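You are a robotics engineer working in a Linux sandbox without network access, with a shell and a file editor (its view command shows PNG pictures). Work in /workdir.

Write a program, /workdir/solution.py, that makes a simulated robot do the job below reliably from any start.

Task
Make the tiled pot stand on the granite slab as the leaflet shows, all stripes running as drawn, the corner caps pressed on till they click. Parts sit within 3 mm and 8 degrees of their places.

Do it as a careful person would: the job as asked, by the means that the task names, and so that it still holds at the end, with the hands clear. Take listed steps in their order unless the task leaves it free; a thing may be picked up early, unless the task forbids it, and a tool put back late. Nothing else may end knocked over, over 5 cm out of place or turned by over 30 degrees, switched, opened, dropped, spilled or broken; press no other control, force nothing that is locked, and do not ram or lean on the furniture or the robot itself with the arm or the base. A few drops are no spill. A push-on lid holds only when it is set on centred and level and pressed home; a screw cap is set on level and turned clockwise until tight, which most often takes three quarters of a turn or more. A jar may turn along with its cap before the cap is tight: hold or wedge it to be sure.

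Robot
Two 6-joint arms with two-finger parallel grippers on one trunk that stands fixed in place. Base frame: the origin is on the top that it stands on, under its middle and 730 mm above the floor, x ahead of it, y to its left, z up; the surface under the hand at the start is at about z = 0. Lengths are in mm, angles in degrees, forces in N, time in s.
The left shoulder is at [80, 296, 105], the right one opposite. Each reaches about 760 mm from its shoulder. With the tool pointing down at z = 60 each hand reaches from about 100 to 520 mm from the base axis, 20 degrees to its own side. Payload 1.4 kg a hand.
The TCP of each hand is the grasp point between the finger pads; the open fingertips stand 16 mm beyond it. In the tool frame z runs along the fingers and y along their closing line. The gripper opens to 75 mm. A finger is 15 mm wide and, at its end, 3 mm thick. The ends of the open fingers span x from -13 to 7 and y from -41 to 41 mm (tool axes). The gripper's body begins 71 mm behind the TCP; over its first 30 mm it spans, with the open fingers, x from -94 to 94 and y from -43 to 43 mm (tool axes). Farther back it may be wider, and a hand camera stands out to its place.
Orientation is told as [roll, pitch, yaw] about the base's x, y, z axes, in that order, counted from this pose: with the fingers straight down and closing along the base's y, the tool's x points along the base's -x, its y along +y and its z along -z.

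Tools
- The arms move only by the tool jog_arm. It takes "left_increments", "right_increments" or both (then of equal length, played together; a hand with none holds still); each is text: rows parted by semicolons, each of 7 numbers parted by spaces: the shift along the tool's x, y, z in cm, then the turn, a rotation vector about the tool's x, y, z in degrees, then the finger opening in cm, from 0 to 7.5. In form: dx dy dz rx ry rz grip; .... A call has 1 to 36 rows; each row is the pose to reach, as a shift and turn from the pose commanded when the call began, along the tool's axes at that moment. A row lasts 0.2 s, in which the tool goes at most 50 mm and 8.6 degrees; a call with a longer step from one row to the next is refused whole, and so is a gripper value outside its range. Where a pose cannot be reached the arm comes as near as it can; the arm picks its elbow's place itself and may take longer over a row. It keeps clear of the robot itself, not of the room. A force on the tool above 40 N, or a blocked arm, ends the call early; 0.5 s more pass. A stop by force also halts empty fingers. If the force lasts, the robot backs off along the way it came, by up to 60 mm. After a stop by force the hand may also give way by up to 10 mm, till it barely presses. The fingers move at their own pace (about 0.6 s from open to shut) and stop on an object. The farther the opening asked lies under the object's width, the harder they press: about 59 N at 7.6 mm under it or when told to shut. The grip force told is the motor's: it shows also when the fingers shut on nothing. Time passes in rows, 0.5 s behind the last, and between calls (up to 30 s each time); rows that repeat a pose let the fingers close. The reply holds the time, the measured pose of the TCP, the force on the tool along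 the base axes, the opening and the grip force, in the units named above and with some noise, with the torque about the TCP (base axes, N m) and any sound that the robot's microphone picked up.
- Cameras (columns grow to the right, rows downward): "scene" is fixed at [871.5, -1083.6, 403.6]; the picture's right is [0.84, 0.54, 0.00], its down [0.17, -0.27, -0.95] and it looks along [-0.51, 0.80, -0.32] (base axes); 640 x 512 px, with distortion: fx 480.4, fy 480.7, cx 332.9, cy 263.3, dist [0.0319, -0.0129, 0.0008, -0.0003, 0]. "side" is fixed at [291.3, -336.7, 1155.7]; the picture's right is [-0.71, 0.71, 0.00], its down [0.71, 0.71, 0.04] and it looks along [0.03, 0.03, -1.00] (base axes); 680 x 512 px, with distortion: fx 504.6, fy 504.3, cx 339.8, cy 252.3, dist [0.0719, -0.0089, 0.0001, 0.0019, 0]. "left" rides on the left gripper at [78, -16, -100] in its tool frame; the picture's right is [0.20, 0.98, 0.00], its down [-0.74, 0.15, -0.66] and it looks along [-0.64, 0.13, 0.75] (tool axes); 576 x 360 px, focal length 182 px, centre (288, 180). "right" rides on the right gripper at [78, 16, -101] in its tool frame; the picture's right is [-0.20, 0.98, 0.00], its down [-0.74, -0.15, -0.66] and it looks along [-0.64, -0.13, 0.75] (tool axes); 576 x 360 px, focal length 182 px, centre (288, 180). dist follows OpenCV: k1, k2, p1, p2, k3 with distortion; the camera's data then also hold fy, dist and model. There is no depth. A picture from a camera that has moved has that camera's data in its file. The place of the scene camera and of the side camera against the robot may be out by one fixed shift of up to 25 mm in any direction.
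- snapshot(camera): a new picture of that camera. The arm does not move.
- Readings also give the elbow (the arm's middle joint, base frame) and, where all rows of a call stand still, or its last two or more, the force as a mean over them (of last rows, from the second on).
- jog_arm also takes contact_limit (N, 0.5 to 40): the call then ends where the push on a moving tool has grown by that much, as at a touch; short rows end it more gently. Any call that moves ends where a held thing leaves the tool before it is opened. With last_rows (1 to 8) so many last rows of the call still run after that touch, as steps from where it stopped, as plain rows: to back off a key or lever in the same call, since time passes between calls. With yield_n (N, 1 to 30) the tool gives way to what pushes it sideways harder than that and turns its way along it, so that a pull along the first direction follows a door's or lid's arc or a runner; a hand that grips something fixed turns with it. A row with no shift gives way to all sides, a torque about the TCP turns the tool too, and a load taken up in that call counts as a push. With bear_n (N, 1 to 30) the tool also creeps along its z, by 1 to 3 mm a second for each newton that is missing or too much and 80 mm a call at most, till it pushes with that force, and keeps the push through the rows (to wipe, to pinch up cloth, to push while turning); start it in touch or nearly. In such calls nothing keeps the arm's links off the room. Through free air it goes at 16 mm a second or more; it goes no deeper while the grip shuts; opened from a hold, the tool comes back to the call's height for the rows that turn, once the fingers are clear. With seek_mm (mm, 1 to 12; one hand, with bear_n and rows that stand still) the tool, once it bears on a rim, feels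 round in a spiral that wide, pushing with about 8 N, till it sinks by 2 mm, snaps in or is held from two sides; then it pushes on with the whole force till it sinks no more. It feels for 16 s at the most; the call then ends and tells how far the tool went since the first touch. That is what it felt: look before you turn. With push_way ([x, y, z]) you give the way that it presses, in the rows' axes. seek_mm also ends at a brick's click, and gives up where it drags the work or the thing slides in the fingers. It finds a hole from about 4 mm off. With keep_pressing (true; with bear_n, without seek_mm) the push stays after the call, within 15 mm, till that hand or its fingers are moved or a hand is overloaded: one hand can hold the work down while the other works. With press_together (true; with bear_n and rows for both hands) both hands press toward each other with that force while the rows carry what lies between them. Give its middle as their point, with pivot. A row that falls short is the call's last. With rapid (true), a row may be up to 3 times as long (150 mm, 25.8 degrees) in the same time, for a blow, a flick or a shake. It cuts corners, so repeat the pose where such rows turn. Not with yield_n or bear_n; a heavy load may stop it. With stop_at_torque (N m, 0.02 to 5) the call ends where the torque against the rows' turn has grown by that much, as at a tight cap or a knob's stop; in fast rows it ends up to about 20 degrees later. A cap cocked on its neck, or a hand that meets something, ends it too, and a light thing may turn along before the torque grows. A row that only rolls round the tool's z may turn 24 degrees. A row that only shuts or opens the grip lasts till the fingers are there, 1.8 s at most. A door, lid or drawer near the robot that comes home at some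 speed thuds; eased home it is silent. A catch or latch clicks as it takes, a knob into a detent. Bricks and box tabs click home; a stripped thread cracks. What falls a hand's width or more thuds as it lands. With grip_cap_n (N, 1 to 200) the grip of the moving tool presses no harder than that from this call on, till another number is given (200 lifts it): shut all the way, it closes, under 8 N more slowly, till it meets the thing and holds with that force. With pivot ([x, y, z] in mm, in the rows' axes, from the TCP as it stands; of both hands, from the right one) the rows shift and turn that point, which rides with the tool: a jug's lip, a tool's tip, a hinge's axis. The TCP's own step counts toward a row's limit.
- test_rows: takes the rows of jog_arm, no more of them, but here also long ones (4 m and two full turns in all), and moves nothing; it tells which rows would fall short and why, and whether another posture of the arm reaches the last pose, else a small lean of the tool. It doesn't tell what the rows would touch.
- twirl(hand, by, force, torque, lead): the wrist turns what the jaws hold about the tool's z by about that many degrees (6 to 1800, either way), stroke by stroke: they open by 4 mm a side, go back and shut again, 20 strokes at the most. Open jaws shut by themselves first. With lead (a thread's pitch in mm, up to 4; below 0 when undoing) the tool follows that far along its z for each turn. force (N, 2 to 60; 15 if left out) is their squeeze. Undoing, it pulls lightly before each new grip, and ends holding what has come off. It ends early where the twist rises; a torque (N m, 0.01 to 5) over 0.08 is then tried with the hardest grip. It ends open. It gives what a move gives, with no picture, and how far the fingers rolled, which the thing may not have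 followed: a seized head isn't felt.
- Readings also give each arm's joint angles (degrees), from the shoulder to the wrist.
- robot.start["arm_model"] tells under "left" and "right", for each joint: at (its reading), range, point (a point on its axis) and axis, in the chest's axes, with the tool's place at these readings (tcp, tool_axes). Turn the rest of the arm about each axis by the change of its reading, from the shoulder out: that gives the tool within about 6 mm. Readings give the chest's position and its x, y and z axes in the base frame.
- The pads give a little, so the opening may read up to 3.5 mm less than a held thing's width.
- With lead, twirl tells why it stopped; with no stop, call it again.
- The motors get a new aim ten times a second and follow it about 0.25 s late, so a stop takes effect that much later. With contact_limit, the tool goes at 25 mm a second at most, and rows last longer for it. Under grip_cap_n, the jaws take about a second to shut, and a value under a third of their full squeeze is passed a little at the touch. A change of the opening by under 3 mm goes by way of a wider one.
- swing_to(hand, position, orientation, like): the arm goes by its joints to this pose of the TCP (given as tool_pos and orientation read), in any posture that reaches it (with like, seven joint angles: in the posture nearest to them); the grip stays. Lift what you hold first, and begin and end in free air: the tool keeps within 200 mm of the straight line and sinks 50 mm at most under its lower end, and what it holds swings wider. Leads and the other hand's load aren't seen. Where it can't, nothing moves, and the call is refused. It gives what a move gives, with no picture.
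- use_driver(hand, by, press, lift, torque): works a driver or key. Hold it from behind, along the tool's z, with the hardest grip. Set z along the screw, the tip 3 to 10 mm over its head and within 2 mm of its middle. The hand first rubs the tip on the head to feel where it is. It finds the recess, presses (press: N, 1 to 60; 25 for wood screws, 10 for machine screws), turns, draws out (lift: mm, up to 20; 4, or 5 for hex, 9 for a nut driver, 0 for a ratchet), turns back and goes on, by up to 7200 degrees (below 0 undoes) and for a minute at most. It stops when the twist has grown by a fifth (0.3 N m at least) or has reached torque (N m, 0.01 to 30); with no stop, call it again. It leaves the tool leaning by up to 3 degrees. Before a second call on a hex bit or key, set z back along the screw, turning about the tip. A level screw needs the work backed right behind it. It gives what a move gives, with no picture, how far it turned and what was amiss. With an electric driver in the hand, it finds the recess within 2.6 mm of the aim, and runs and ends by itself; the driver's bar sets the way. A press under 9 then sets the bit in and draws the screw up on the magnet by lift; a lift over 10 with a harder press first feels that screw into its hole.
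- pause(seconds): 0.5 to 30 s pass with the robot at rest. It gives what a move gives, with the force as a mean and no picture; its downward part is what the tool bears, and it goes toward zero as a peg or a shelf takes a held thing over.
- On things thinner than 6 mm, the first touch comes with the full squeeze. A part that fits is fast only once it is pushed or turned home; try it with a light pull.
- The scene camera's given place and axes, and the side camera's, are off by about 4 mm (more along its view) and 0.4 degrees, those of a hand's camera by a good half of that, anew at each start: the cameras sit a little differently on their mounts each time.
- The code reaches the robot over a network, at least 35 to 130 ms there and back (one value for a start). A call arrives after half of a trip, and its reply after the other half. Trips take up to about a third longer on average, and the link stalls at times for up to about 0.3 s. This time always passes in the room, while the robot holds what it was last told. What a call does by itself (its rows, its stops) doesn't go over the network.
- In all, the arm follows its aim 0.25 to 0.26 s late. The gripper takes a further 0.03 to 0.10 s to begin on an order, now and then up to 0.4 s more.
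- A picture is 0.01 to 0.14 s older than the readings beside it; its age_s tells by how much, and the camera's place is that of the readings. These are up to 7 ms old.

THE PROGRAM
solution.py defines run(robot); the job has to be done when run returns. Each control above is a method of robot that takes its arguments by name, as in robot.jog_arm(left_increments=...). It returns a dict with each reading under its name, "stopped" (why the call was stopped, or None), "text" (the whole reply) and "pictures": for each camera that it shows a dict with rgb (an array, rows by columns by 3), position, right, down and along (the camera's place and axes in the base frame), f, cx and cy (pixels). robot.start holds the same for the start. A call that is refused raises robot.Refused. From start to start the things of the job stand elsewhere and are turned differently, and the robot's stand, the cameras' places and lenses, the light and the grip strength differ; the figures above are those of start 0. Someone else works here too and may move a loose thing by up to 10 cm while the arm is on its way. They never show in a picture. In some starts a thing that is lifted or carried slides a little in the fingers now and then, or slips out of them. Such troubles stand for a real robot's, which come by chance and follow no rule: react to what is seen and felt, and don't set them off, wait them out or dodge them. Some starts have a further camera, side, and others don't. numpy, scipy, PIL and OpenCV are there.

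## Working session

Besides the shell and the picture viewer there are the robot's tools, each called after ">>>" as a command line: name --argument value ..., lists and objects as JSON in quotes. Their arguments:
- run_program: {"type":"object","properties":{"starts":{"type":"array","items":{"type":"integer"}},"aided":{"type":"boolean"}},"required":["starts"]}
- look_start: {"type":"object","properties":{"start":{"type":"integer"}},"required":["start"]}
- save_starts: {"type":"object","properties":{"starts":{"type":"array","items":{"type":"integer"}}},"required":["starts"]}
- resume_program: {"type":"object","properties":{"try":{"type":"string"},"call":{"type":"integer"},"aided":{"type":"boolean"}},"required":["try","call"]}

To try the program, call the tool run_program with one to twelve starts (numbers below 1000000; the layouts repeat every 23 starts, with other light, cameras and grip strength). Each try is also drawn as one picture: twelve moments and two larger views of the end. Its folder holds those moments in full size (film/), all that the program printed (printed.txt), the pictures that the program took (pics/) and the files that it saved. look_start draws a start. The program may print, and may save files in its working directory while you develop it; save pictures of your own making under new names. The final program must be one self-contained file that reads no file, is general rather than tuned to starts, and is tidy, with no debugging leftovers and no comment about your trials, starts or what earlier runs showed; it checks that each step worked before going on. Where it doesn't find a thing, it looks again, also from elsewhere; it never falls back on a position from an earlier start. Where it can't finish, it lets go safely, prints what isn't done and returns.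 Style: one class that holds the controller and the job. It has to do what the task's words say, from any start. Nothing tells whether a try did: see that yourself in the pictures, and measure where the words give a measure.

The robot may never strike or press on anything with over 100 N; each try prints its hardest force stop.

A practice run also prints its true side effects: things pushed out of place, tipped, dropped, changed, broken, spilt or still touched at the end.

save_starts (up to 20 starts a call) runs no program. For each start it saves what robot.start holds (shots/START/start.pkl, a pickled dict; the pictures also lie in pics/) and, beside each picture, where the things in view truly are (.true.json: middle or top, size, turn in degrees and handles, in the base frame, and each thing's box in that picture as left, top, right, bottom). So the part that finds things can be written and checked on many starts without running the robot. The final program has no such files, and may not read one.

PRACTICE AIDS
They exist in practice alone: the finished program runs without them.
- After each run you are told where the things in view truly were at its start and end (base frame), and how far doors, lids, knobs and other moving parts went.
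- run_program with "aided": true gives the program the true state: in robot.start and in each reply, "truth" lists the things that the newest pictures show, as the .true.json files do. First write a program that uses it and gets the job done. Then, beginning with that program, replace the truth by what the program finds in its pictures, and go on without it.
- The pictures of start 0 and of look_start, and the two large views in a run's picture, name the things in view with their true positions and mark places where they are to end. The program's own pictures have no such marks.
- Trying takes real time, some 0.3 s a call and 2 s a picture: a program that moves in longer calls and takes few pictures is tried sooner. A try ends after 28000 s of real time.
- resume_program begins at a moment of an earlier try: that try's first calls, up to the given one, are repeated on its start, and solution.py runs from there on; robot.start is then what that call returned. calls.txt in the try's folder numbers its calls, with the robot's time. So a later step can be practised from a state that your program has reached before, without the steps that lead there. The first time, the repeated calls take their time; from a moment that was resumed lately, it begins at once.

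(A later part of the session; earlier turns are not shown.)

>>> run_program --starts '[235,236,239,240,246,245,234,238,242,243,241,251]'

```text
start 235: the program ran to its end; ended at 977 s after 529 calls; force stops 0; side effects: none; picture: runs/025_start235/film.png
truly, at the start (base frame, mm): granite slab middle [400.0, -145.0, 12.0], turned -45.0 degrees; brown centre tile middle [-4.0, -127.0, 6.0], turned -20.0 degrees; grey striped tile middle [223.0, 225.0, 6.0], turned -157.0 degrees; grey striped tile middle [84.0, -95.0, 6.0], turned -143.0 degrees; grey striped tile middle [155.0, -17.0, 6.0], turned 138.0 degrees; grey striped tile middle [174.0, -117.0, 6.0], turned -89.0 degrees; cream striped tile middle [324.0, 150.0, 6.0], turned -88.0 degrees; cream striped tile middle [231.0, -287.0, 6.0], turned 48.0 degrees; cream striped tile middle [576.0, -108.0, 6.0], turned -58.0 degrees; cream striped tile middle [285.0, 34.0, 6.0], turned -30.0 degrees; walnut edge strip middle [487.0, -427.0, 6.0], turned -146.0 degrees; walnut edge strip middle [580.0, -253.0, 6.0], turned 70.0 degrees; walnut edge strip middle [599.0, -580.0, 6.0], turned -88.0 degrees; walnut edge strip middle [798.0, -321.0, 6.0], turned 178.0 degrees; brass corner cap middle [493.0, -322.0, 6.0], turned 97.0 degrees; brass corner cap middle [268.0, -233.0, 6.0], turned 116.0 degrees
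truly, at the end (base frame, mm): granite slab middle [400.0, -145.0, 12.0], turned -45.0 degrees; brown centre tile middle [399.0, -145.0, 22.0], turned -45.0 degrees; grey striped tile middle [436.0, -108.0, 22.0], turned 135.0 degrees; grey striped tile middle [436.0, -181.0, 22.0], turned 45.0 degrees; grey striped tile middle [362.0, -108.0, 22.0], turned 46.0 degrees; grey striped tile middle [363.0, -182.0, 22.0], turned -45.0 degrees; cream striped tile middle [473.0, -144.0, 22.0], turned 135.0 degrees; cream striped tile middle [326.0, -145.0, 22.0], turned -45.0 degrees; cream striped tile middle [400.0, -71.0, 22.0], turned -135.0 degrees; cream striped tile middle [400.0, -219.0, 22.0], turned -135.0 degrees; walnut edge strip middle [337.0, -208.0, 22.0], turned 135.0 degrees; walnut edge strip middle [336.0, -82.0, 22.0], turned 45.0 degrees; walnut edge strip middle [464.0, -208.0, 22.0], turned 45.0 degrees; walnut edge strip middle [463.0, -81.0, 22.0], turned 135.0 degrees; brass corner cap middle [399.0, -18.0, 23.0], turned 139.0 degrees; brass corner cap middle [273.0, -145.0, 22.0], turned 30.0 degrees

start 236: the program ran to its end; ended at 906 s after 483 calls; force stops 0; side effects: none; picture: runs/025_start236/film.png
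truly, at the start (base frame, mm): granite slab middle [424.0, -164.0, 12.0], turned -43.0 degrees; brown centre tile middle [159.0, -6.0, 6.0], turned 30.0 degrees; grey striped tile middle [358.0, -377.0, 6.0], turned -8.0 degrees; grey striped tile middle [22.0, -138.0, 6.0], turned 14.0 degrees; grey striped tile middle [306.0, 22.0, 6.0], turned -155.0 degrees; grey striped tile middle [261.0, 217.0, 6.0], turned 139.0 degrees; cream striped tile middle [103.0, -83.0, 6.0], turned -153.0 degrees; cream striped tile middle [492.0, -22.0, 6.0], turned 137.0 degrees; cream striped tile middle [214.0, 92.0, 6.0], turned 71.0 degrees; cream striped tile middle [140.0, -166.0, 6.0], turned -84.0 degrees; walnut edge strip middle [545.0, -238.0, 6.0], turned 50.0 degrees; walnut edge strip middle [399.0, -552.0, 6.0], turned 69.0 degrees; walnut edge strip middle [584.0, -300.0, 6.0], turned 54.0 degrees; walnut edge strip middle [622.0, -466.0, 6.0], turned 86.0 degrees; brass corner cap middle [650.0, -206.0, 6.0], turned -43.0 degrees; brass corner cap middle [484.0, -413.0, 6.0], turned -88.0 degrees
truly, at the end (base frame, mm): granite slab middle [424.0, -164.0, 12.0], turned -43.0 degrees; brown centre tile middle [424.0, -164.0, 22.0], turned -43.0 degrees; grey striped tile middle [389.0, -202.0, 22.0], turned -42.0 degrees; grey striped tile middle [462.0, -199.0, 22.0], turned -133.0 degrees; grey striped tile middle [386.0, -128.0, 22.0], turned 47.0 degrees; grey striped tile middle [460.0, -125.0, 22.0], turned 137.0 degrees; cream striped tile middle [427.0, -237.0, 22.0], turned -133.0 degrees; cream striped tile middle [498.0, -161.0, 22.0], turned 138.0 degrees; cream striped tile middle [422.0, -90.0, 22.0], turned 47.0 degrees; cream striped tile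 middle [351.0, -166.0, 22.0], turned -43.0 degrees; walnut edge strip middle [358.0, -103.0, 22.0], turned 47.0 degrees; walnut edge strip middle [363.0, -229.0, 22.0], turned -43.0 degrees; walnut edge strip middle [491.0, -225.0, 22.0], turned 47.0 degrees; walnut edge strip middle [486.0, -98.0, 22.0], turned 137.0 degrees; brass corner cap middle [419.0, -37.0, 23.0], turned -21.0 degrees; brass corner cap middle [298.0, -169.0, 22.0], turned -31.0 degrees

start 239: the program ran to its end; ended at 664 s after 373 calls; force stops 0; side effects: none; picture: runs/025_start239/film.png
truly, at the start (base frame, mm): granite slab middle [325.0, -41.0, 12.0], turned -91.0 degrees; brown centre tile middle [105.0, 20.0, 6.0], turned -61.0 degrees; grey striped tile middle [328.0, -216.0, 6.0], turned -159.0 degrees; grey striped tile middle [280.0, 282.0, 6.0], turned 14.0 degrees; grey striped tile middle [325.0, 394.0, 6.0], turned -49.0 degrees; grey striped tile middle [246.0, 128.0, 6.0], turned 67.0 degrees; cream striped tile middle [140.0, 192.0, 6.0], turned -160.0 degrees; cream striped tile middle [430.0, 239.0, 6.0], turned -122.0 degrees; cream striped tile middle [489.0, -20.0, 6.0], turned -170.0 degrees; cream striped tile middle [392.0, 139.0, 6.0], turned 24.0 degrees; walnut edge strip middle [119.0, -141.0, 6.0], turned 130.0 degrees; walnut edge strip middle [223.0, -367.0, 6.0], turned 49.0 degrees; walnut edge strip middle [459.0, -283.0, 6.0], turned -112.0 degrees; walnut edge strip middle [444.0, -453.0, 6.0], turned -15.0 degrees; brass corner cap middle [244.0, -263.0, 6.0], turned -132.0 degrees; brass corner cap middle [131.0, -295.0, 6.0], turned 98.0 degrees
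truly, at the end (base frame, mm): granite slab middle [262.0, -28.0, 12.0], turned -93.0 degrees; brown centre tile middle [262.0, -29.0, 22.0], turned -3.0 degrees; grey striped tile middle [259.0, -80.0, 22.0], turned 177.0 degrees; grey striped tile middle [265.0, 23.0, 22.0], turned -3.0 degrees; grey striped tile middle [210.0, -26.0, 22.0], turned -93.0 degrees; grey striped tile middle [314.0, -32.0, 22.0], turned 87.0 degrees; cream striped tile middle [213.0, 27.0, 22.0], turned 86.0 degrees; cream striped tile middle [317.0, 20.0, 22.0], turned 177.0 degrees; cream striped tile middle [311.0, -83.0, 22.0], turned -93.0 degrees; cream striped tile middle [207.0, -77.0, 22.0], turned -3.0 degrees; walnut edge strip middle [172.0, -24.0, 22.0], turned 87.0 degrees; walnut edge strip middle [257.0, -118.0, 22.0], turned -3.0 degrees; walnut edge strip middle [267.0, 61.0, 22.0], turned 177.0 degrees; walnut edge strip middle [352.0, -34.0, 22.0], turned 87.0 degrees; brass corner cap middle [168.0, -113.0, 22.0], turned -99.0 degrees; brass corner cap middle [356.0, 56.0, 22.0], turned 136.0 degrees

start 240: the program ran to its end; ended at 867 s after 452 calls; force stops 0; side effects: none; picture: runs/025_start240/film.png
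truly, at the start (base frame, mm): granite slab middle [336.0, 58.0, 12.0], turned -91.0 degrees; brown centre tile middle [395.0, 511.0, 6.0], turned 118.0 degrees; grey striped tile middle [129.0, 94.0, 6.0], turned -37.0 degrees; grey striped tile middle [136.0, 232.0, 6.0], turned -178.0 degrees; grey striped tile middle [534.0, 288.0, 6.0], turned -30.0 degrees; grey striped tile middle [256.0, 239.0, 6.0], turned 160.0 degrees; cream striped tile middle [351.0, 297.0, 6.0], turned -62.0 degrees; cream striped tile middle [184.0, 422.0, 6.0], turned 73.0 degrees; cream striped tile middle [449.0, 297.0, 6.0], turned -153.0 degrees; cream striped tile middle [176.0, 315.0, 6.0], turned -178.0 degrees; walnut edge strip middle [39.0, -181.0, 6.0], turned 7.0 degrees; walnut edge strip middle [198.0, -364.0, 6.0], turned -14.0 degrees; walnut edge strip middle [338.0, -283.0, 6.0], turned -113.0 degrees; walnut edge strip middle [379.0, -132.0, 6.0], turned 164.0 degrees; brass corner cap middle [104.0, -117.0, 6.0], turned -10.0 degrees; brass corner cap middle [249.0, -276.0, 6.0], turned -81.0 degrees
truly, at the end (base frame, mm): granite slab middle [336.0, 58.0, 12.0], turned -91.0 degrees; brown centre tile middle [335.0, 58.0, 22.0], turned 179.0 degrees; grey striped tile middle [335.0, 6.0, 22.0], turned -1.0 degrees; grey striped tile middle [387.0, 58.0, 22.0], turned -90.0 degrees; grey striped tile middle [336.0, 110.0, 22.0], turned 179.0 degrees; grey striped tile middle [284.0, 59.0, 22.0], turned 89.0 degrees; cream striped tile middle [283.0, 7.0, 22.0], turned 179.0 degrees; cream striped tile middle [284.0, 111.0, 22.0], turned -91.0 degrees; cream striped tile middle [388.0, 110.0, 22.0], turned 179.0 degrees; cream striped tile middle [387.0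, 6.0, 22.0], turned -91.0 degrees; walnut edge strip middle [425.0, 57.0, 22.0], turned -91.0 degrees; walnut edge strip middle [337.0, 148.0, 22.0], turned 179.0 degrees; walnut edge strip middle [335.0, -32.0, 22.0], turned 179.0 degrees; walnut edge strip middle [246.0, 59.0, 22.0], turned -91.0 degrees; brass corner cap middle [246.0, -30.0, 23.0], turned 89.0 degrees; brass corner cap middle [425.0, -32.0, 23.0], turned -11.0 degrees

start 246: the program ran to its end; ended at 1299 s after 664 calls; force stops 0; side effects: none; picture: runs/025_start246/film.png
truly, at the start (base frame, mm): granite slab middle [410.0, -226.0, 12.0], turned -45.0 degrees; brown centre tile middle [172.0, -227.0, 6.0], turned 151.0 degrees; grey striped tile middle [171.0, 42.0, 6.0], turned -42.0 degrees; grey striped tile middle [135.0, -115.0, 6.0], turned 70.0 degrees; grey striped tile middle [34.0, -167.0, 6.0], turned -61.0 degrees; grey striped tile middle [249.0, -26.0, 6.0], turned 59.0 degrees; cream striped tile middle [339.0, 96.0, 6.0], turned -34.0 degrees; cream striped tile middle [258.0, 148.0, 6.0], turned -17.0 degrees; cream striped tile middle [247.0, -139.0, 6.0], turned 60.0 degrees; cream striped tile middle [200.0, -341.0, 6.0], turned -46.0 degrees; walnut edge strip middle [514.0, -397.0, 6.0], turned 60.0 degrees; walnut edge strip middle [746.0, -386.0, 6.0], turned -144.0 degrees; walnut edge strip middle [594.0, -532.0, 6.0], turned -31.0 degrees; walnut edge strip middle [512.0, -305.0, 6.0], turned -137.0 degrees; brass corner cap middle [487.0, -585.0, 6.0], turned 36.0 degrees; brass corner cap middle [334.0, -355.0, 6.0], turned -160.0 degrees
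truly, at the end (base frame, mm): granite slab middle [434.0, -166.0, 12.0], turned -45.0 degrees; brown centre tile middle [434.0, -165.0, 22.0], turned 135.0 degrees; grey striped tile middle [471.0, -129.0, 22.0], turned -45.0 degrees; grey striped tile middle [397.0, -202.0, 22.0], turned -46.0 degrees; grey striped tile middle [471.0, -203.0, 22.0], turned -135.0 degrees; grey striped tile middle [398.0, -129.0, 22.0], turned 45.0 degrees; cream striped tile middle [508.0, -166.0, 22.0], turned -45.0 degrees; cream striped tile middle [434.0, -92.0, 22.0], turned -135.0 degrees; cream striped tile middle [434.0, -239.0, 22.0], turned 45.0 degrees; cream striped tile middle [360.0, -165.0, 22.0], turned -45.0 degrees; walnut edge strip middle [371.0, -102.0, 22.0], turned 44.0 degrees; walnut edge strip middle [497.0, -229.0, 22.0], turned -135.0 degrees; walnut edge strip middle [498.0, -103.0, 22.0], turned -45.0 degrees; walnut edge strip middle [370.0, -228.0, 22.0], turned 135.0 degrees; brass corner cap middle [560.0, -166.0, 22.0], turned 113.0 degrees; brass corner cap middle [307.0, -165.0, 23.0], turned 55.0 degrees

start 245: the program ran to its end; ended at 815 s after 452 calls; force stops 0; side effects: none; picture: runs/025_start245/film.png
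truly, at the start (base frame, mm): granite slab middle [343.0, -11.0, 12.0], turned 177.0 degrees; brown centre tile middle [157.0, 52.0, 6.0], turned -102.0 degrees; grey striped tile middle [294.0, 186.0, 6.0], turned 23.0 degrees; grey striped tile middle [324.0, 435.0, 6.0], turned -88.0 degrees; grey striped tile middle [505.0, 326.0, 6.0], turned 16.0 degrees; grey striped tile middle [158.0, 425.0, 6.0], turned -34.0 degrees; cream striped tile middle [285.0, 263.0, 6.0], turned 165.0 degrees; cream striped tile middle [27.0, 121.0, 6.0], turned 144.0 degrees; cream striped tile middle [418.0, 201.0, 6.0], turned 109.0 degrees; cream striped tile middle [176.0, 262.0, 6.0], turned 105.0 degrees; walnut edge strip middle [292.0, -144.0, 6.0], turned 2.0 degrees; walnut edge strip middle [369.0, -216.0, 6.0], turned 1.0 degrees; walnut edge strip middle [461.0, -335.0, 6.0], turned -175.0 degrees; walnut edge strip middle [225.0, -369.0, 6.0], turned 123.0 degrees; brass corner cap middle [145.0, -75.0, 6.0], turned -94.0 degrees; brass corner cap middle [178.0, -141.0, 6.0], turned 165.0 degrees
truly, at the end (base frame, mm): granite slab middle [343.0, -11.0, 12.0], turned 177.0 degrees; brown centre tile middle [343.0, -11.0, 22.0], turned -92.0 degrees; grey striped tile middle [345.0, 41.0, 22.0], turned -2.0 degrees; grey striped tile middle [291.0, -9.0, 22.0], turned -93.0 degrees; grey striped tile middle [395.0, -13.0, 22.0], turned 87.0 degrees; grey striped tile middle [340.0, -62.0, 22.0], turned -3.0 degrees; cream striped tile middle [294.0, 43.0, 22.0], turned 87.0 degrees; cream striped tile middle [393.0, -65.0, 22.0], turned -92.0 degrees; cream striped tile middle [289.0, -61.0, 22.0], turned -3.0 degrees; cream striped tile middle [397.0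, 38.0, 22.0], turned -3.0 degrees; walnut edge strip middle [347.0, 78.0, 22.0], turned -2.0 degrees; walnut edge strip middle [253.0, -8.0, 22.0], turned 87.0 degrees; walnut edge strip middle [433.0, -15.0, 22.0], turned -93.0 degrees; walnut edge strip middle [339.0, -101.0, 22.0], turned 177.0 degrees; brass corner cap middle [428.0, -104.0, 22.0], turned -6.0 degrees; brass corner cap middle [250.0, -97.0, 23.0], turned -24.0 degrees

start 234: the program ran to its end; ended at 759 s after 417 calls; force stops 0; side effects: none; picture: runs/025_start234/film.png
truly, at the start (base frame, mm): granite slab middle [295.0, -52.0, 12.0], turned -1.0 degrees; brown centre tile middle [317.0, 137.0, 6.0], turned -49.0 degrees; grey striped tile middle [229.0, 205.0, 6.0], turned -29.0 degrees; grey striped tile middle [345.0, 359.0, 6.0], turned 161.0 degrees; grey striped tile middle [437.0, 270.0, 6.0], turned -11.0 degrees; grey striped tile middle [346.0, 274.0, 6.0], turned 138.0 degrees; cream striped tile middle [95.0, 80.0, 6.0], turned 48.0 degrees; cream striped tile middle [169.0, 320.0, 6.0], turned 138.0 degrees; cream striped tile middle [466.0, -50.0, 6.0], turned 4.0 degrees; cream striped tile middle [423.0, 152.0, 6.0], turned 134.0 degrees; walnut edge strip middle [323.0, -230.0, 6.0], turned 11.0 degrees; walnut edge strip middle [305.0, -330.0, 6.0], turned -180.0 degrees; walnut edge strip middle [306.0, -499.0, 6.0], turned -68.0 degrees; walnut edge strip middle [495.0, -367.0, 6.0], turned -37.0 degrees; brass corner cap middle [480.0, -158.0, 6.0], turned -139.0 degrees; brass corner cap middle [487.0, -207.0, 6.0], turned -36.0 degrees
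truly, at the end (base frame, mm): granite slab middle [295.0, -52.0, 12.0], turned -1.0 degrees; brown centre tile middle [295.0, -51.0, 22.0], turned -1.0 degrees; grey striped tile middle [296.0, 0.0, 22.0], turned -1.0 degrees; grey striped tile middle [348.0, -52.0, 22.0], turned 89.0 degrees; grey striped tile middle [294.0, -103.0, 22.0], turned 179.0 degrees; grey striped tile middle [244.0, -50.0, 22.0], turned 89.0 degrees; cream striped tile middle [346.0, -104.0, 22.0], turned -91.0 degrees; cream striped tile middle [244.0, 1.0, 22.0], turned 89.0 degrees; cream striped tile middle [243.0, -103.0, 22.0], turned -1.0 degrees; cream striped tile middle [348.0, -1.0, 22.0], turned -1.0 degrees; walnut edge strip middle [206.0, -50.0, 22.0], turned 89.0 degrees; walnut edge strip middle [293.0, -141.0, 22.0], turned 179.0 degrees; walnut edge strip middle [296.0, 38.0, 22.0], turned -1.0 degrees; walnut edge strip middle [384.0, -53.0, 22.0], turned 89.0 degrees; brass corner cap middle [207.0, 39.0, 22.0], turned 109.0 degrees; brass corner cap middle [386.0, 36.0, 22.0], turned 2.0 degrees

start 238: the program ran to its end; ended at 734 s after 421 calls; force stops 0; side effects: none; picture: runs/025_start238/film.png
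truly, at the start (base frame, mm): granite slab middle [403.0, 154.0, 12.0], turned -133.0 degrees; brown centre tile middle [553.0, 86.0, 6.0], turned 6.0 degrees; grey striped tile middle [340.0, 392.0, 6.0], turned -48.0 degrees; grey striped tile middle [419.0, 511.0, 6.0], turned -16.0 degrees; grey striped tile middle [511.0, 450.0, 6.0], turned 62.0 degrees; grey striped tile middle [522.0, 335.0, 6.0], turned 12.0 degrees; cream striped tile middle [663.0, 401.0, 6.0], turned 121.0 degrees; cream striped tile middle [223.0, 255.0, 6.0], turned 72.0 degrees; cream striped tile middle [326.0, 22.0, 6.0], turned 144.0 degrees; cream striped tile middle [556.0, 253.0, 6.0], turned -23.0 degrees; walnut edge strip middle [182.0, 145.0, 6.0], turned -47.0 degrees; walnut edge strip middle [261.0, -15.0, 6.0], turned 137.0 degrees; walnut edge strip middle [310.0, -171.0, 6.0], turned -33.0 degrees; walnut edge strip middle [174.0, -158.0, 6.0], turned -63.0 degrees; brass corner cap middle [119.0, -3.0, 6.0], turned -54.0 degrees; brass corner cap middle [107.0, 73.0, 6.0], turned -98.0 degrees
truly, at the end (base frame, mm): granite slab middle [403.0, 154.0, 12.0], turned -133.0 degrees; brown centre tile middle [403.0, 154.0, 22.0], turned -43.0 degrees; grey striped tile middle [365.0, 190.0, 22.0], turned -133.0 degrees; grey striped tile middle [368.0, 115.0, 22.0], turned -43.0 degrees; grey striped tile middle [438.0, 192.0, 22.0], turned 137.0 degrees; grey striped tile middle [441.0, 119.0, 22.0], turned 47.0 degrees; cream striped tile middle [405.0, 80.0, 22.0], turned 47.0 degrees; cream striped tile middle [330.0, 152.0, 22.0], turned -43.0 degrees; cream striped tile middle [401.0, 227.0, 22.0], turned -133.0 degrees; cream striped tile middle [476.0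, 156.0, 22.0], turned -44.0 degrees; walnut edge strip middle [337.0, 215.0, 22.0], turned 47.0 degrees; walnut edge strip middle [341.0, 88.0, 22.0], turned 137.0 degrees; walnut edge strip middle [469.0, 93.0, 22.0], turned 47.0 degrees; walnut edge strip middle [464.0, 219.0, 22.0], turned -44.0 degrees; brass corner cap middle [407.0, 27.0, 22.0], turned 74.0 degrees; brass corner cap middle [277.0, 150.0, 23.0], turned -38.0 degrees

start 242: the program ran to its end; ended at 716 s after 403 calls; force stops 0; side effects: none; picture: runs/025_start242/film.png
truly, at the start (base frame, mm): granite slab middle [333.0, 122.0, 12.0], turned -88.0 degrees; brown centre tile middle [475.0, 317.0, 6.0], turned -31.0 degrees; grey striped tile middle [235.0, 360.0, 6.0], turned -80.0 degrees; grey striped tile middle [440.0, 407.0, 6.0], turned 175.0 degrees; grey striped tile middle [404.0, 509.0, 6.0], turned -142.0 degrees; grey striped tile middle [325.0, 590.0, 6.0], turned -22.0 degrees; cream striped tile middle [145.0, 389.0, 6.0], turned 52.0 degrees; cream striped tile middle [118.0, 165.0, 6.0], turned -119.0 degrees; cream striped tile middle [234.0, 471.0, 6.0], turned 177.0 degrees; cream striped tile middle [500.0, 579.0, 6.0], turned 112.0 degrees; walnut edge strip middle [298.0, -58.0, 6.0], turned -16.0 degrees; walnut edge strip middle [491.0, -6.0, 6.0], turned -85.0 degrees; walnut edge strip middle [365.0, -117.0, 6.0], turned 1.0 degrees; walnut edge strip middle [427.0, -254.0, 6.0], turned 135.0 degrees; brass corner cap middle [243.0, -179.0, 6.0], turned -109.0 degrees; brass corner cap middle [473.0, 118.0, 6.0], turned 124.0 degrees
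truly, at the end (base frame, mm): granite slab middle [333.0, 122.0, 12.0], turned -88.0 degrees; brown centre tile middle [333.0, 122.0, 22.0], turned 2.0 degrees; grey striped tile middle [281.0, 120.0, 22.0], turned -89.0 degrees; grey striped tile middle [335.0, 70.0, 22.0], turned 2.0 degrees; grey striped tile middle [331.0, 174.0, 22.0], turned 2.0 degrees; grey striped tile middle [385.0, 123.0, 22.0], turned -88.0 degrees; cream striped tile middle [384.0, 176.0, 22.0], turned -178.0 degrees; cream striped tile middle [279.0, 172.0, 22.0], turned -88.0 degrees; cream striped tile middle [283.0, 69.0, 22.0], turned -178.0 degrees; cream striped tile middle [387.0, 72.0, 22.0], turned 92.0 degrees; walnut edge strip middle [244.0, 119.0, 22.0], turned -88.0 degrees; walnut edge strip middle [423.0, 125.0, 22.0], turned -87.0 degrees; walnut edge strip middle [330.0, 212.0, 22.0], turned 2.0 degrees; walnut edge strip middle [336.0, 32.0, 22.0], turned -178.0 degrees; brass corner cap middle [426.0, 35.0, 22.0], turned -60.0 degrees; brass corner cap middle [420.0, 214.0, 22.0], turned 113.0 degrees

start 243: the program ran to its end; ended at 792 s after 440 calls; force stops 0; side effects: none; picture: runs/025_start243/film.png
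truly, at the start (base frame, mm): granite slab middle [330.0, -150.0, 12.0], turned -90.0 degrees; brown centre tile middle [301.0, 173.0, 6.0], turned 90.0 degrees; grey striped tile middle [134.0, 191.0, 6.0], turned 103.0 degrees; grey striped tile middle [492.0, -105.0, 6.0], turned -164.0 degrees; grey striped tile middle [218.0, 106.0, 6.0], turned 139.0 degrees; grey striped tile middle [126.0, -27.0, 6.0], turned -48.0 degrees; cream striped tile middle [424.0, 281.0, 6.0], turned 32.0 degrees; cream striped tile middle [398.0, 104.0, 6.0], turned -28.0 degrees; cream striped tile middle [171.0, -132.0, 6.0], turned -52.0 degrees; cream striped tile middle [405.0, 15.0, 6.0], turned -19.0 degrees; walnut edge strip middle [426.0, -302.0, 6.0], turned -173.0 degrees; walnut edge strip middle [257.0, -380.0, 6.0], turned -155.0 degrees; walnut edge strip middle [203.0, -516.0, 6.0], turned -171.0 degrees; walnut edge strip middle [461.0, -512.0, 6.0], turned -91.0 degrees; brass corner cap middle [139.0, -325.0, 6.0], turned -93.0 degrees; brass corner cap middle [183.0, -231.0, 6.0], turned 23.0 degrees
truly, at the end (base frame, mm): granite slab middle [330.0, -150.0, 12.0], turned -90.0 degrees; brown centre tile middle [330.0, -150.0, 22.0], turned 0.0 degrees; grey striped tile middle [382.0, -150.0, 22.0], turned -90.0 degrees; grey striped tile middle [330.0, -98.0, 22.0], turned -180.0 degrees; grey striped tile middle [330.0, -202.0, 22.0], turned -180.0 degrees; grey striped tile middle [278.0, -150.0, 22.0], turned -90.0 degrees; cream striped tile middle [382.0, -98.0, 22.0], turned 1.0 degrees; cream striped tile middle [382.0, -202.0, 22.0], turned -90.0 degrees; cream striped tile middle [278.0, -202.0, 22.0], turned -180.0 degrees; cream striped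 tile middle [278.0, -98.0, 22.0], turned -90.0 degrees; walnut edge strip middle [329.0, -239.0, 22.0], turned -180.0 degrees; walnut edge strip middle [239.0, -149.0, 26.0], turned -91.0 degrees; walnut edge strip middle [420.0, -150.0, 22.0], turned -91.0 degrees; walnut edge strip middle [330.0, -60.0, 22.0], turned 0.0 degrees; brass corner cap middle [420.0, -60.0, 23.0], turned 108.0 degrees; brass corner cap middle [240.0, -240.0, 23.0], turned -37.0 degrees

start 241: the program ran to its end; ended at 854 s after 455 calls; force stops 0; side effects: none; picture: runs/025_start241/film.png
truly, at the start (base frame, mm): granite slab middle [410.0, 156.0, 12.0], turned -135.0 degrees; brown centre tile middle [484.0, 611.0, 6.0], turned -26.0 degrees; grey striped tile middle [337.0, 356.0, 6.0], turned -142.0 degrees; grey striped tile middle [794.0, 231.0, 6.0], turned 101.0 degrees; grey striped tile middle [611.0, 211.0, 6.0], turned 66.0 degrees; grey striped tile middle [500.0, 424.0, 6.0], turned -81.0 degrees; cream striped tile middle [757.0, 418.0, 6.0], turned 47.0 degrees; cream striped tile middle [598.0, 390.0, 6.0], turned -147.0 degrees; cream striped tile middle [553.0, 275.0, 6.0], turned -45.0 degrees; cream striped tile middle [625.0, 312.0, 6.0], turned 37.0 degrees; walnut edge strip middle [355.0, -22.0, 6.0], turned -41.0 degrees; walnut edge strip middle [206.0, 255.0, 6.0], turned 139.0 degrees; walnut edge strip middle [263.0, -71.0, 6.0], turned -46.0 degrees; walnut edge strip middle [82.0, -85.0, 6.0], turned -162.0 degrees; brass corner cap middle [187.0, -124.0, 6.0], turned 149.0 degrees; brass corner cap middle [338.0, -69.0, 6.0], turned -31.0 degrees
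truly, at the end (base frame, mm): granite slab middle [410.0, 156.0, 12.0], turned -135.0 degrees; brown centre tile middle [410.0, 156.0, 22.0], turned -135.0 degrees; grey striped tile middle [373.0, 193.0, 22.0], turned -135.0 degrees; grey striped tile middle [245.0, 396.0, 6.0], turned -180.0 degrees; grey striped tile middle [447.0, 192.0, 22.0], turned 135.0 degrees; grey striped tile middle [373.0, 119.0, 22.0], turned -45.0 degrees; cream striped tile middle [757.0, 418.0, 6.0], turned 47.0 degrees; cream striped tile middle [598.0, 390.0, 6.0], turned -147.0 degrees; cream striped tile middle [553.0, 275.0, 6.0], turned -45.0 degrees; cream striped tile middle [625.0, 312.0, 6.0], turned 37.0 degrees; walnut edge strip middle [473.0, 220.0, 22.0], turned -45.0 degrees; walnut edge strip middle [347.0, 219.0, 22.0], turned -135.0 degrees; walnut edge strip middle [346.0, 92.0, 22.0], turned -45.0 degrees; walnut edge strip middle [473.0, 93.0, 22.0], turned 45.0 degrees; brass corner cap middle [410.0, 29.0, 23.0], turned 170.0 degrees; brass corner cap middle [410.0, 282.0, 23.0], turned 12.0 degrees
Stopped: one grey tile could not be found or put in its place
Not done: 1 x grey tile not in place
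Not done: 4 x cream tile not in place

start 251: the program ran to its end; ended at 754 s after 429 calls; force stops 0; side effects: none; picture: runs/025_start251/film.png
truly, at the start (base frame, mm): granite slab middle [331.0, 47.0, 12.0], turned -91.0 degrees; brown centre tile middle [300.0, 288.0, 6.0], turned -158.0 degrees; grey striped tile middle [482.0, 416.0, 6.0], turned -164.0 degrees; grey striped tile middle [412.0, 287.0, 6.0], turned -176.0 degrees; grey striped tile middle [377.0, 372.0, 6.0], turned 27.0 degrees; grey striped tile middle [148.0, 342.0, 6.0], turned 82.0 degrees; cream striped tile middle [567.0, 318.0, 6.0], turned 93.0 degrees; cream striped tile middle [248.0, 496.0, 6.0], turned -68.0 degrees; cream striped tile middle [230.0, 380.0, 6.0], turned -5.0 degrees; cream striped tile middle [372.0, 206.0, 6.0], turned -83.0 degrees; walnut edge strip middle [472.0, 39.0, 6.0], turned -87.0 degrees; walnut edge strip middle [373.0, -203.0, 6.0], turned -16.0 degrees; walnut edge strip middle [329.0, -406.0, 6.0], turned -136.0 degrees; walnut edge strip middle [434.0, -283.0, 6.0], turned -12.0 degrees; brass corner cap middle [142.0, -134.0, 6.0], turned -143.0 degrees; brass corner cap middle [385.0, -102.0, 6.0], turned 17.0 degrees
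truly, at the end (base frame, mm): granite slab middle [331.0, 47.0, 12.0], turned -91.0 degrees; brown centre tile middle [331.0, 46.0, 22.0], turned 89.0 degrees; grey striped tile middle [330.0, -6.0, 22.0], turned -1.0 degrees; grey striped tile middle [332.0, 99.0, 22.0], turned 179.0 degrees; grey striped tile middle [280.0, 48.0, 22.0], turned 89.0 degrees; grey striped tile middle [383.0, 45.0, 22.0], turned 89.0 degrees; cream striped tile middle [384.0, 98.0, 22.0], turned -2.0 degrees; cream striped tile middle [382.0, -6.0, 22.0], turned -91.0 degrees; cream striped tile middle [281.0, 99.0, 22.0], turned -91.0 degrees; cream striped tile middle [278.0, -4.0, 22.0], turned 179.0 degrees; walnut edge strip middle [242.0, 48.0, 22.0], turned -91.0 degrees; walnut edge strip middle [421.0, 45.0, 22.0], turned 89.0 degrees; walnut edge strip middle [329.0, -43.0, 22.0], turned 179.0 degrees; walnut edge strip middle [333.0, 136.0, 22.0], turned -1.0 degrees; brass corner cap middle [240.0, -41.0, 23.0], turned 118.0 degrees; brass corner cap middle [423.0, 134.0, 22.0], turned 60.0 degrees
```

```bash
cd /workdir/dev; ls; ls ../runs | tail -14; wc -l src/*.py; cat v.sh
```

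```text
__pycache__
a.png
b.png
body.pkl
build.sh
c.png
cal.pkl
det.pkl
f1.py
fits0.pkl
fits1.pkl
guard.pkl
h.py
harness.py
insp.pkl
kin.py
lagdata.pkl
leaf.pkl
mont.py
off.py
p10.py
p11.py
p12.py
p13.py
p14.py
p2.py
p3.py
p4.py
p5.py
p6.py
p7.py
p8.py
p9.py
p_tidy.py
pres.pkl
rep
rp.py
shade.pkl
shw.py
src
sub.py
t1.py
t10.py
t100.py
t101.py
t102.py
t103.py
t104.py
t105.py
t106.py
t107.py
t108.py
t109.py
t11.py
t110.py
t12.py
t13.py
t14.py
t15.py
t16.py
t17.py
t18.py
t19.py
t2.py
t20.py
t21.py
t22.py
t23.py
t24.py
t25.py
t26.py
t27.py
t28.py
t29.py
t3.py
t30.py
t31.py
t32.py
t33.py
t34.py
t35.py
t36.py
t37.py
t38.py
t39.py
t4.py
t40.py
t41.py
t42.py
t43.py
t44.py
t45.py
t46.py
t47.py
t48.py
t49.py
t5.py
t50.py
t51.py
t52.py
t53.py
t54.py
t55.py
t56.py
t57.py
t58.py
t59.py
t6.py
t60.py
t61.py
t62.py
t63.py
t64.py
t65.py
t66.py
t67.py
t68.py
t69.py
t7.py
t70.py
t71.py
t72.py
t73.py
t74.py
t75.py
t76.py
t77.py
t78.py
t79.py
t8.py
t80.py
t81.py
t82.py
t83.py
t84.py
t85.py
t86.py
t87.py
t88.py
t89.py
t9.py
t90.py
t91.py
t92.py
t93.py
t94.py
t95.py
t96.py
t97.py
t98.py
t99.py
tm.py
v.sh
v0.py
x_blind.py
x_drag.py
x_drop.py
x_guard.py
x_open.py
x_rel.py
x_survey.py
x_swing.py
zerr.pkl
024_start227
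024_start229
025_start234
025_start235
025_start236
025_start238
025_start239
025_start240
025_start241
025_start242
025_start243
025_start245
025_start246
025_start251
   579 src/a_head.py
   502 src/b_vision.py
   232 src/d_motion.py
   350 src/e_look.py
   186 src/f_plan.py
   562 src/g_work.py
     4 src/h_run.py
  2415 total
#!/bin/bash
# v.sh dir from to [pattern to drop]
awk -F'[][]' -v a=$2 -v b=$3 '$2>=a && $2<=b' /workdir/runs/$1/debug.txt | grep -Ev "^\[[0-9]+\] (models|${4:-zzz})" | sed -E 's/\[\([0-9]+, .*//; s/ +/ /g; s/\[ /[/g; s/ \]/]/g' | awk '{k=$1 $2 $3; if(k!=p || $2!="no")print; p=k}' | cut -c1-170
```

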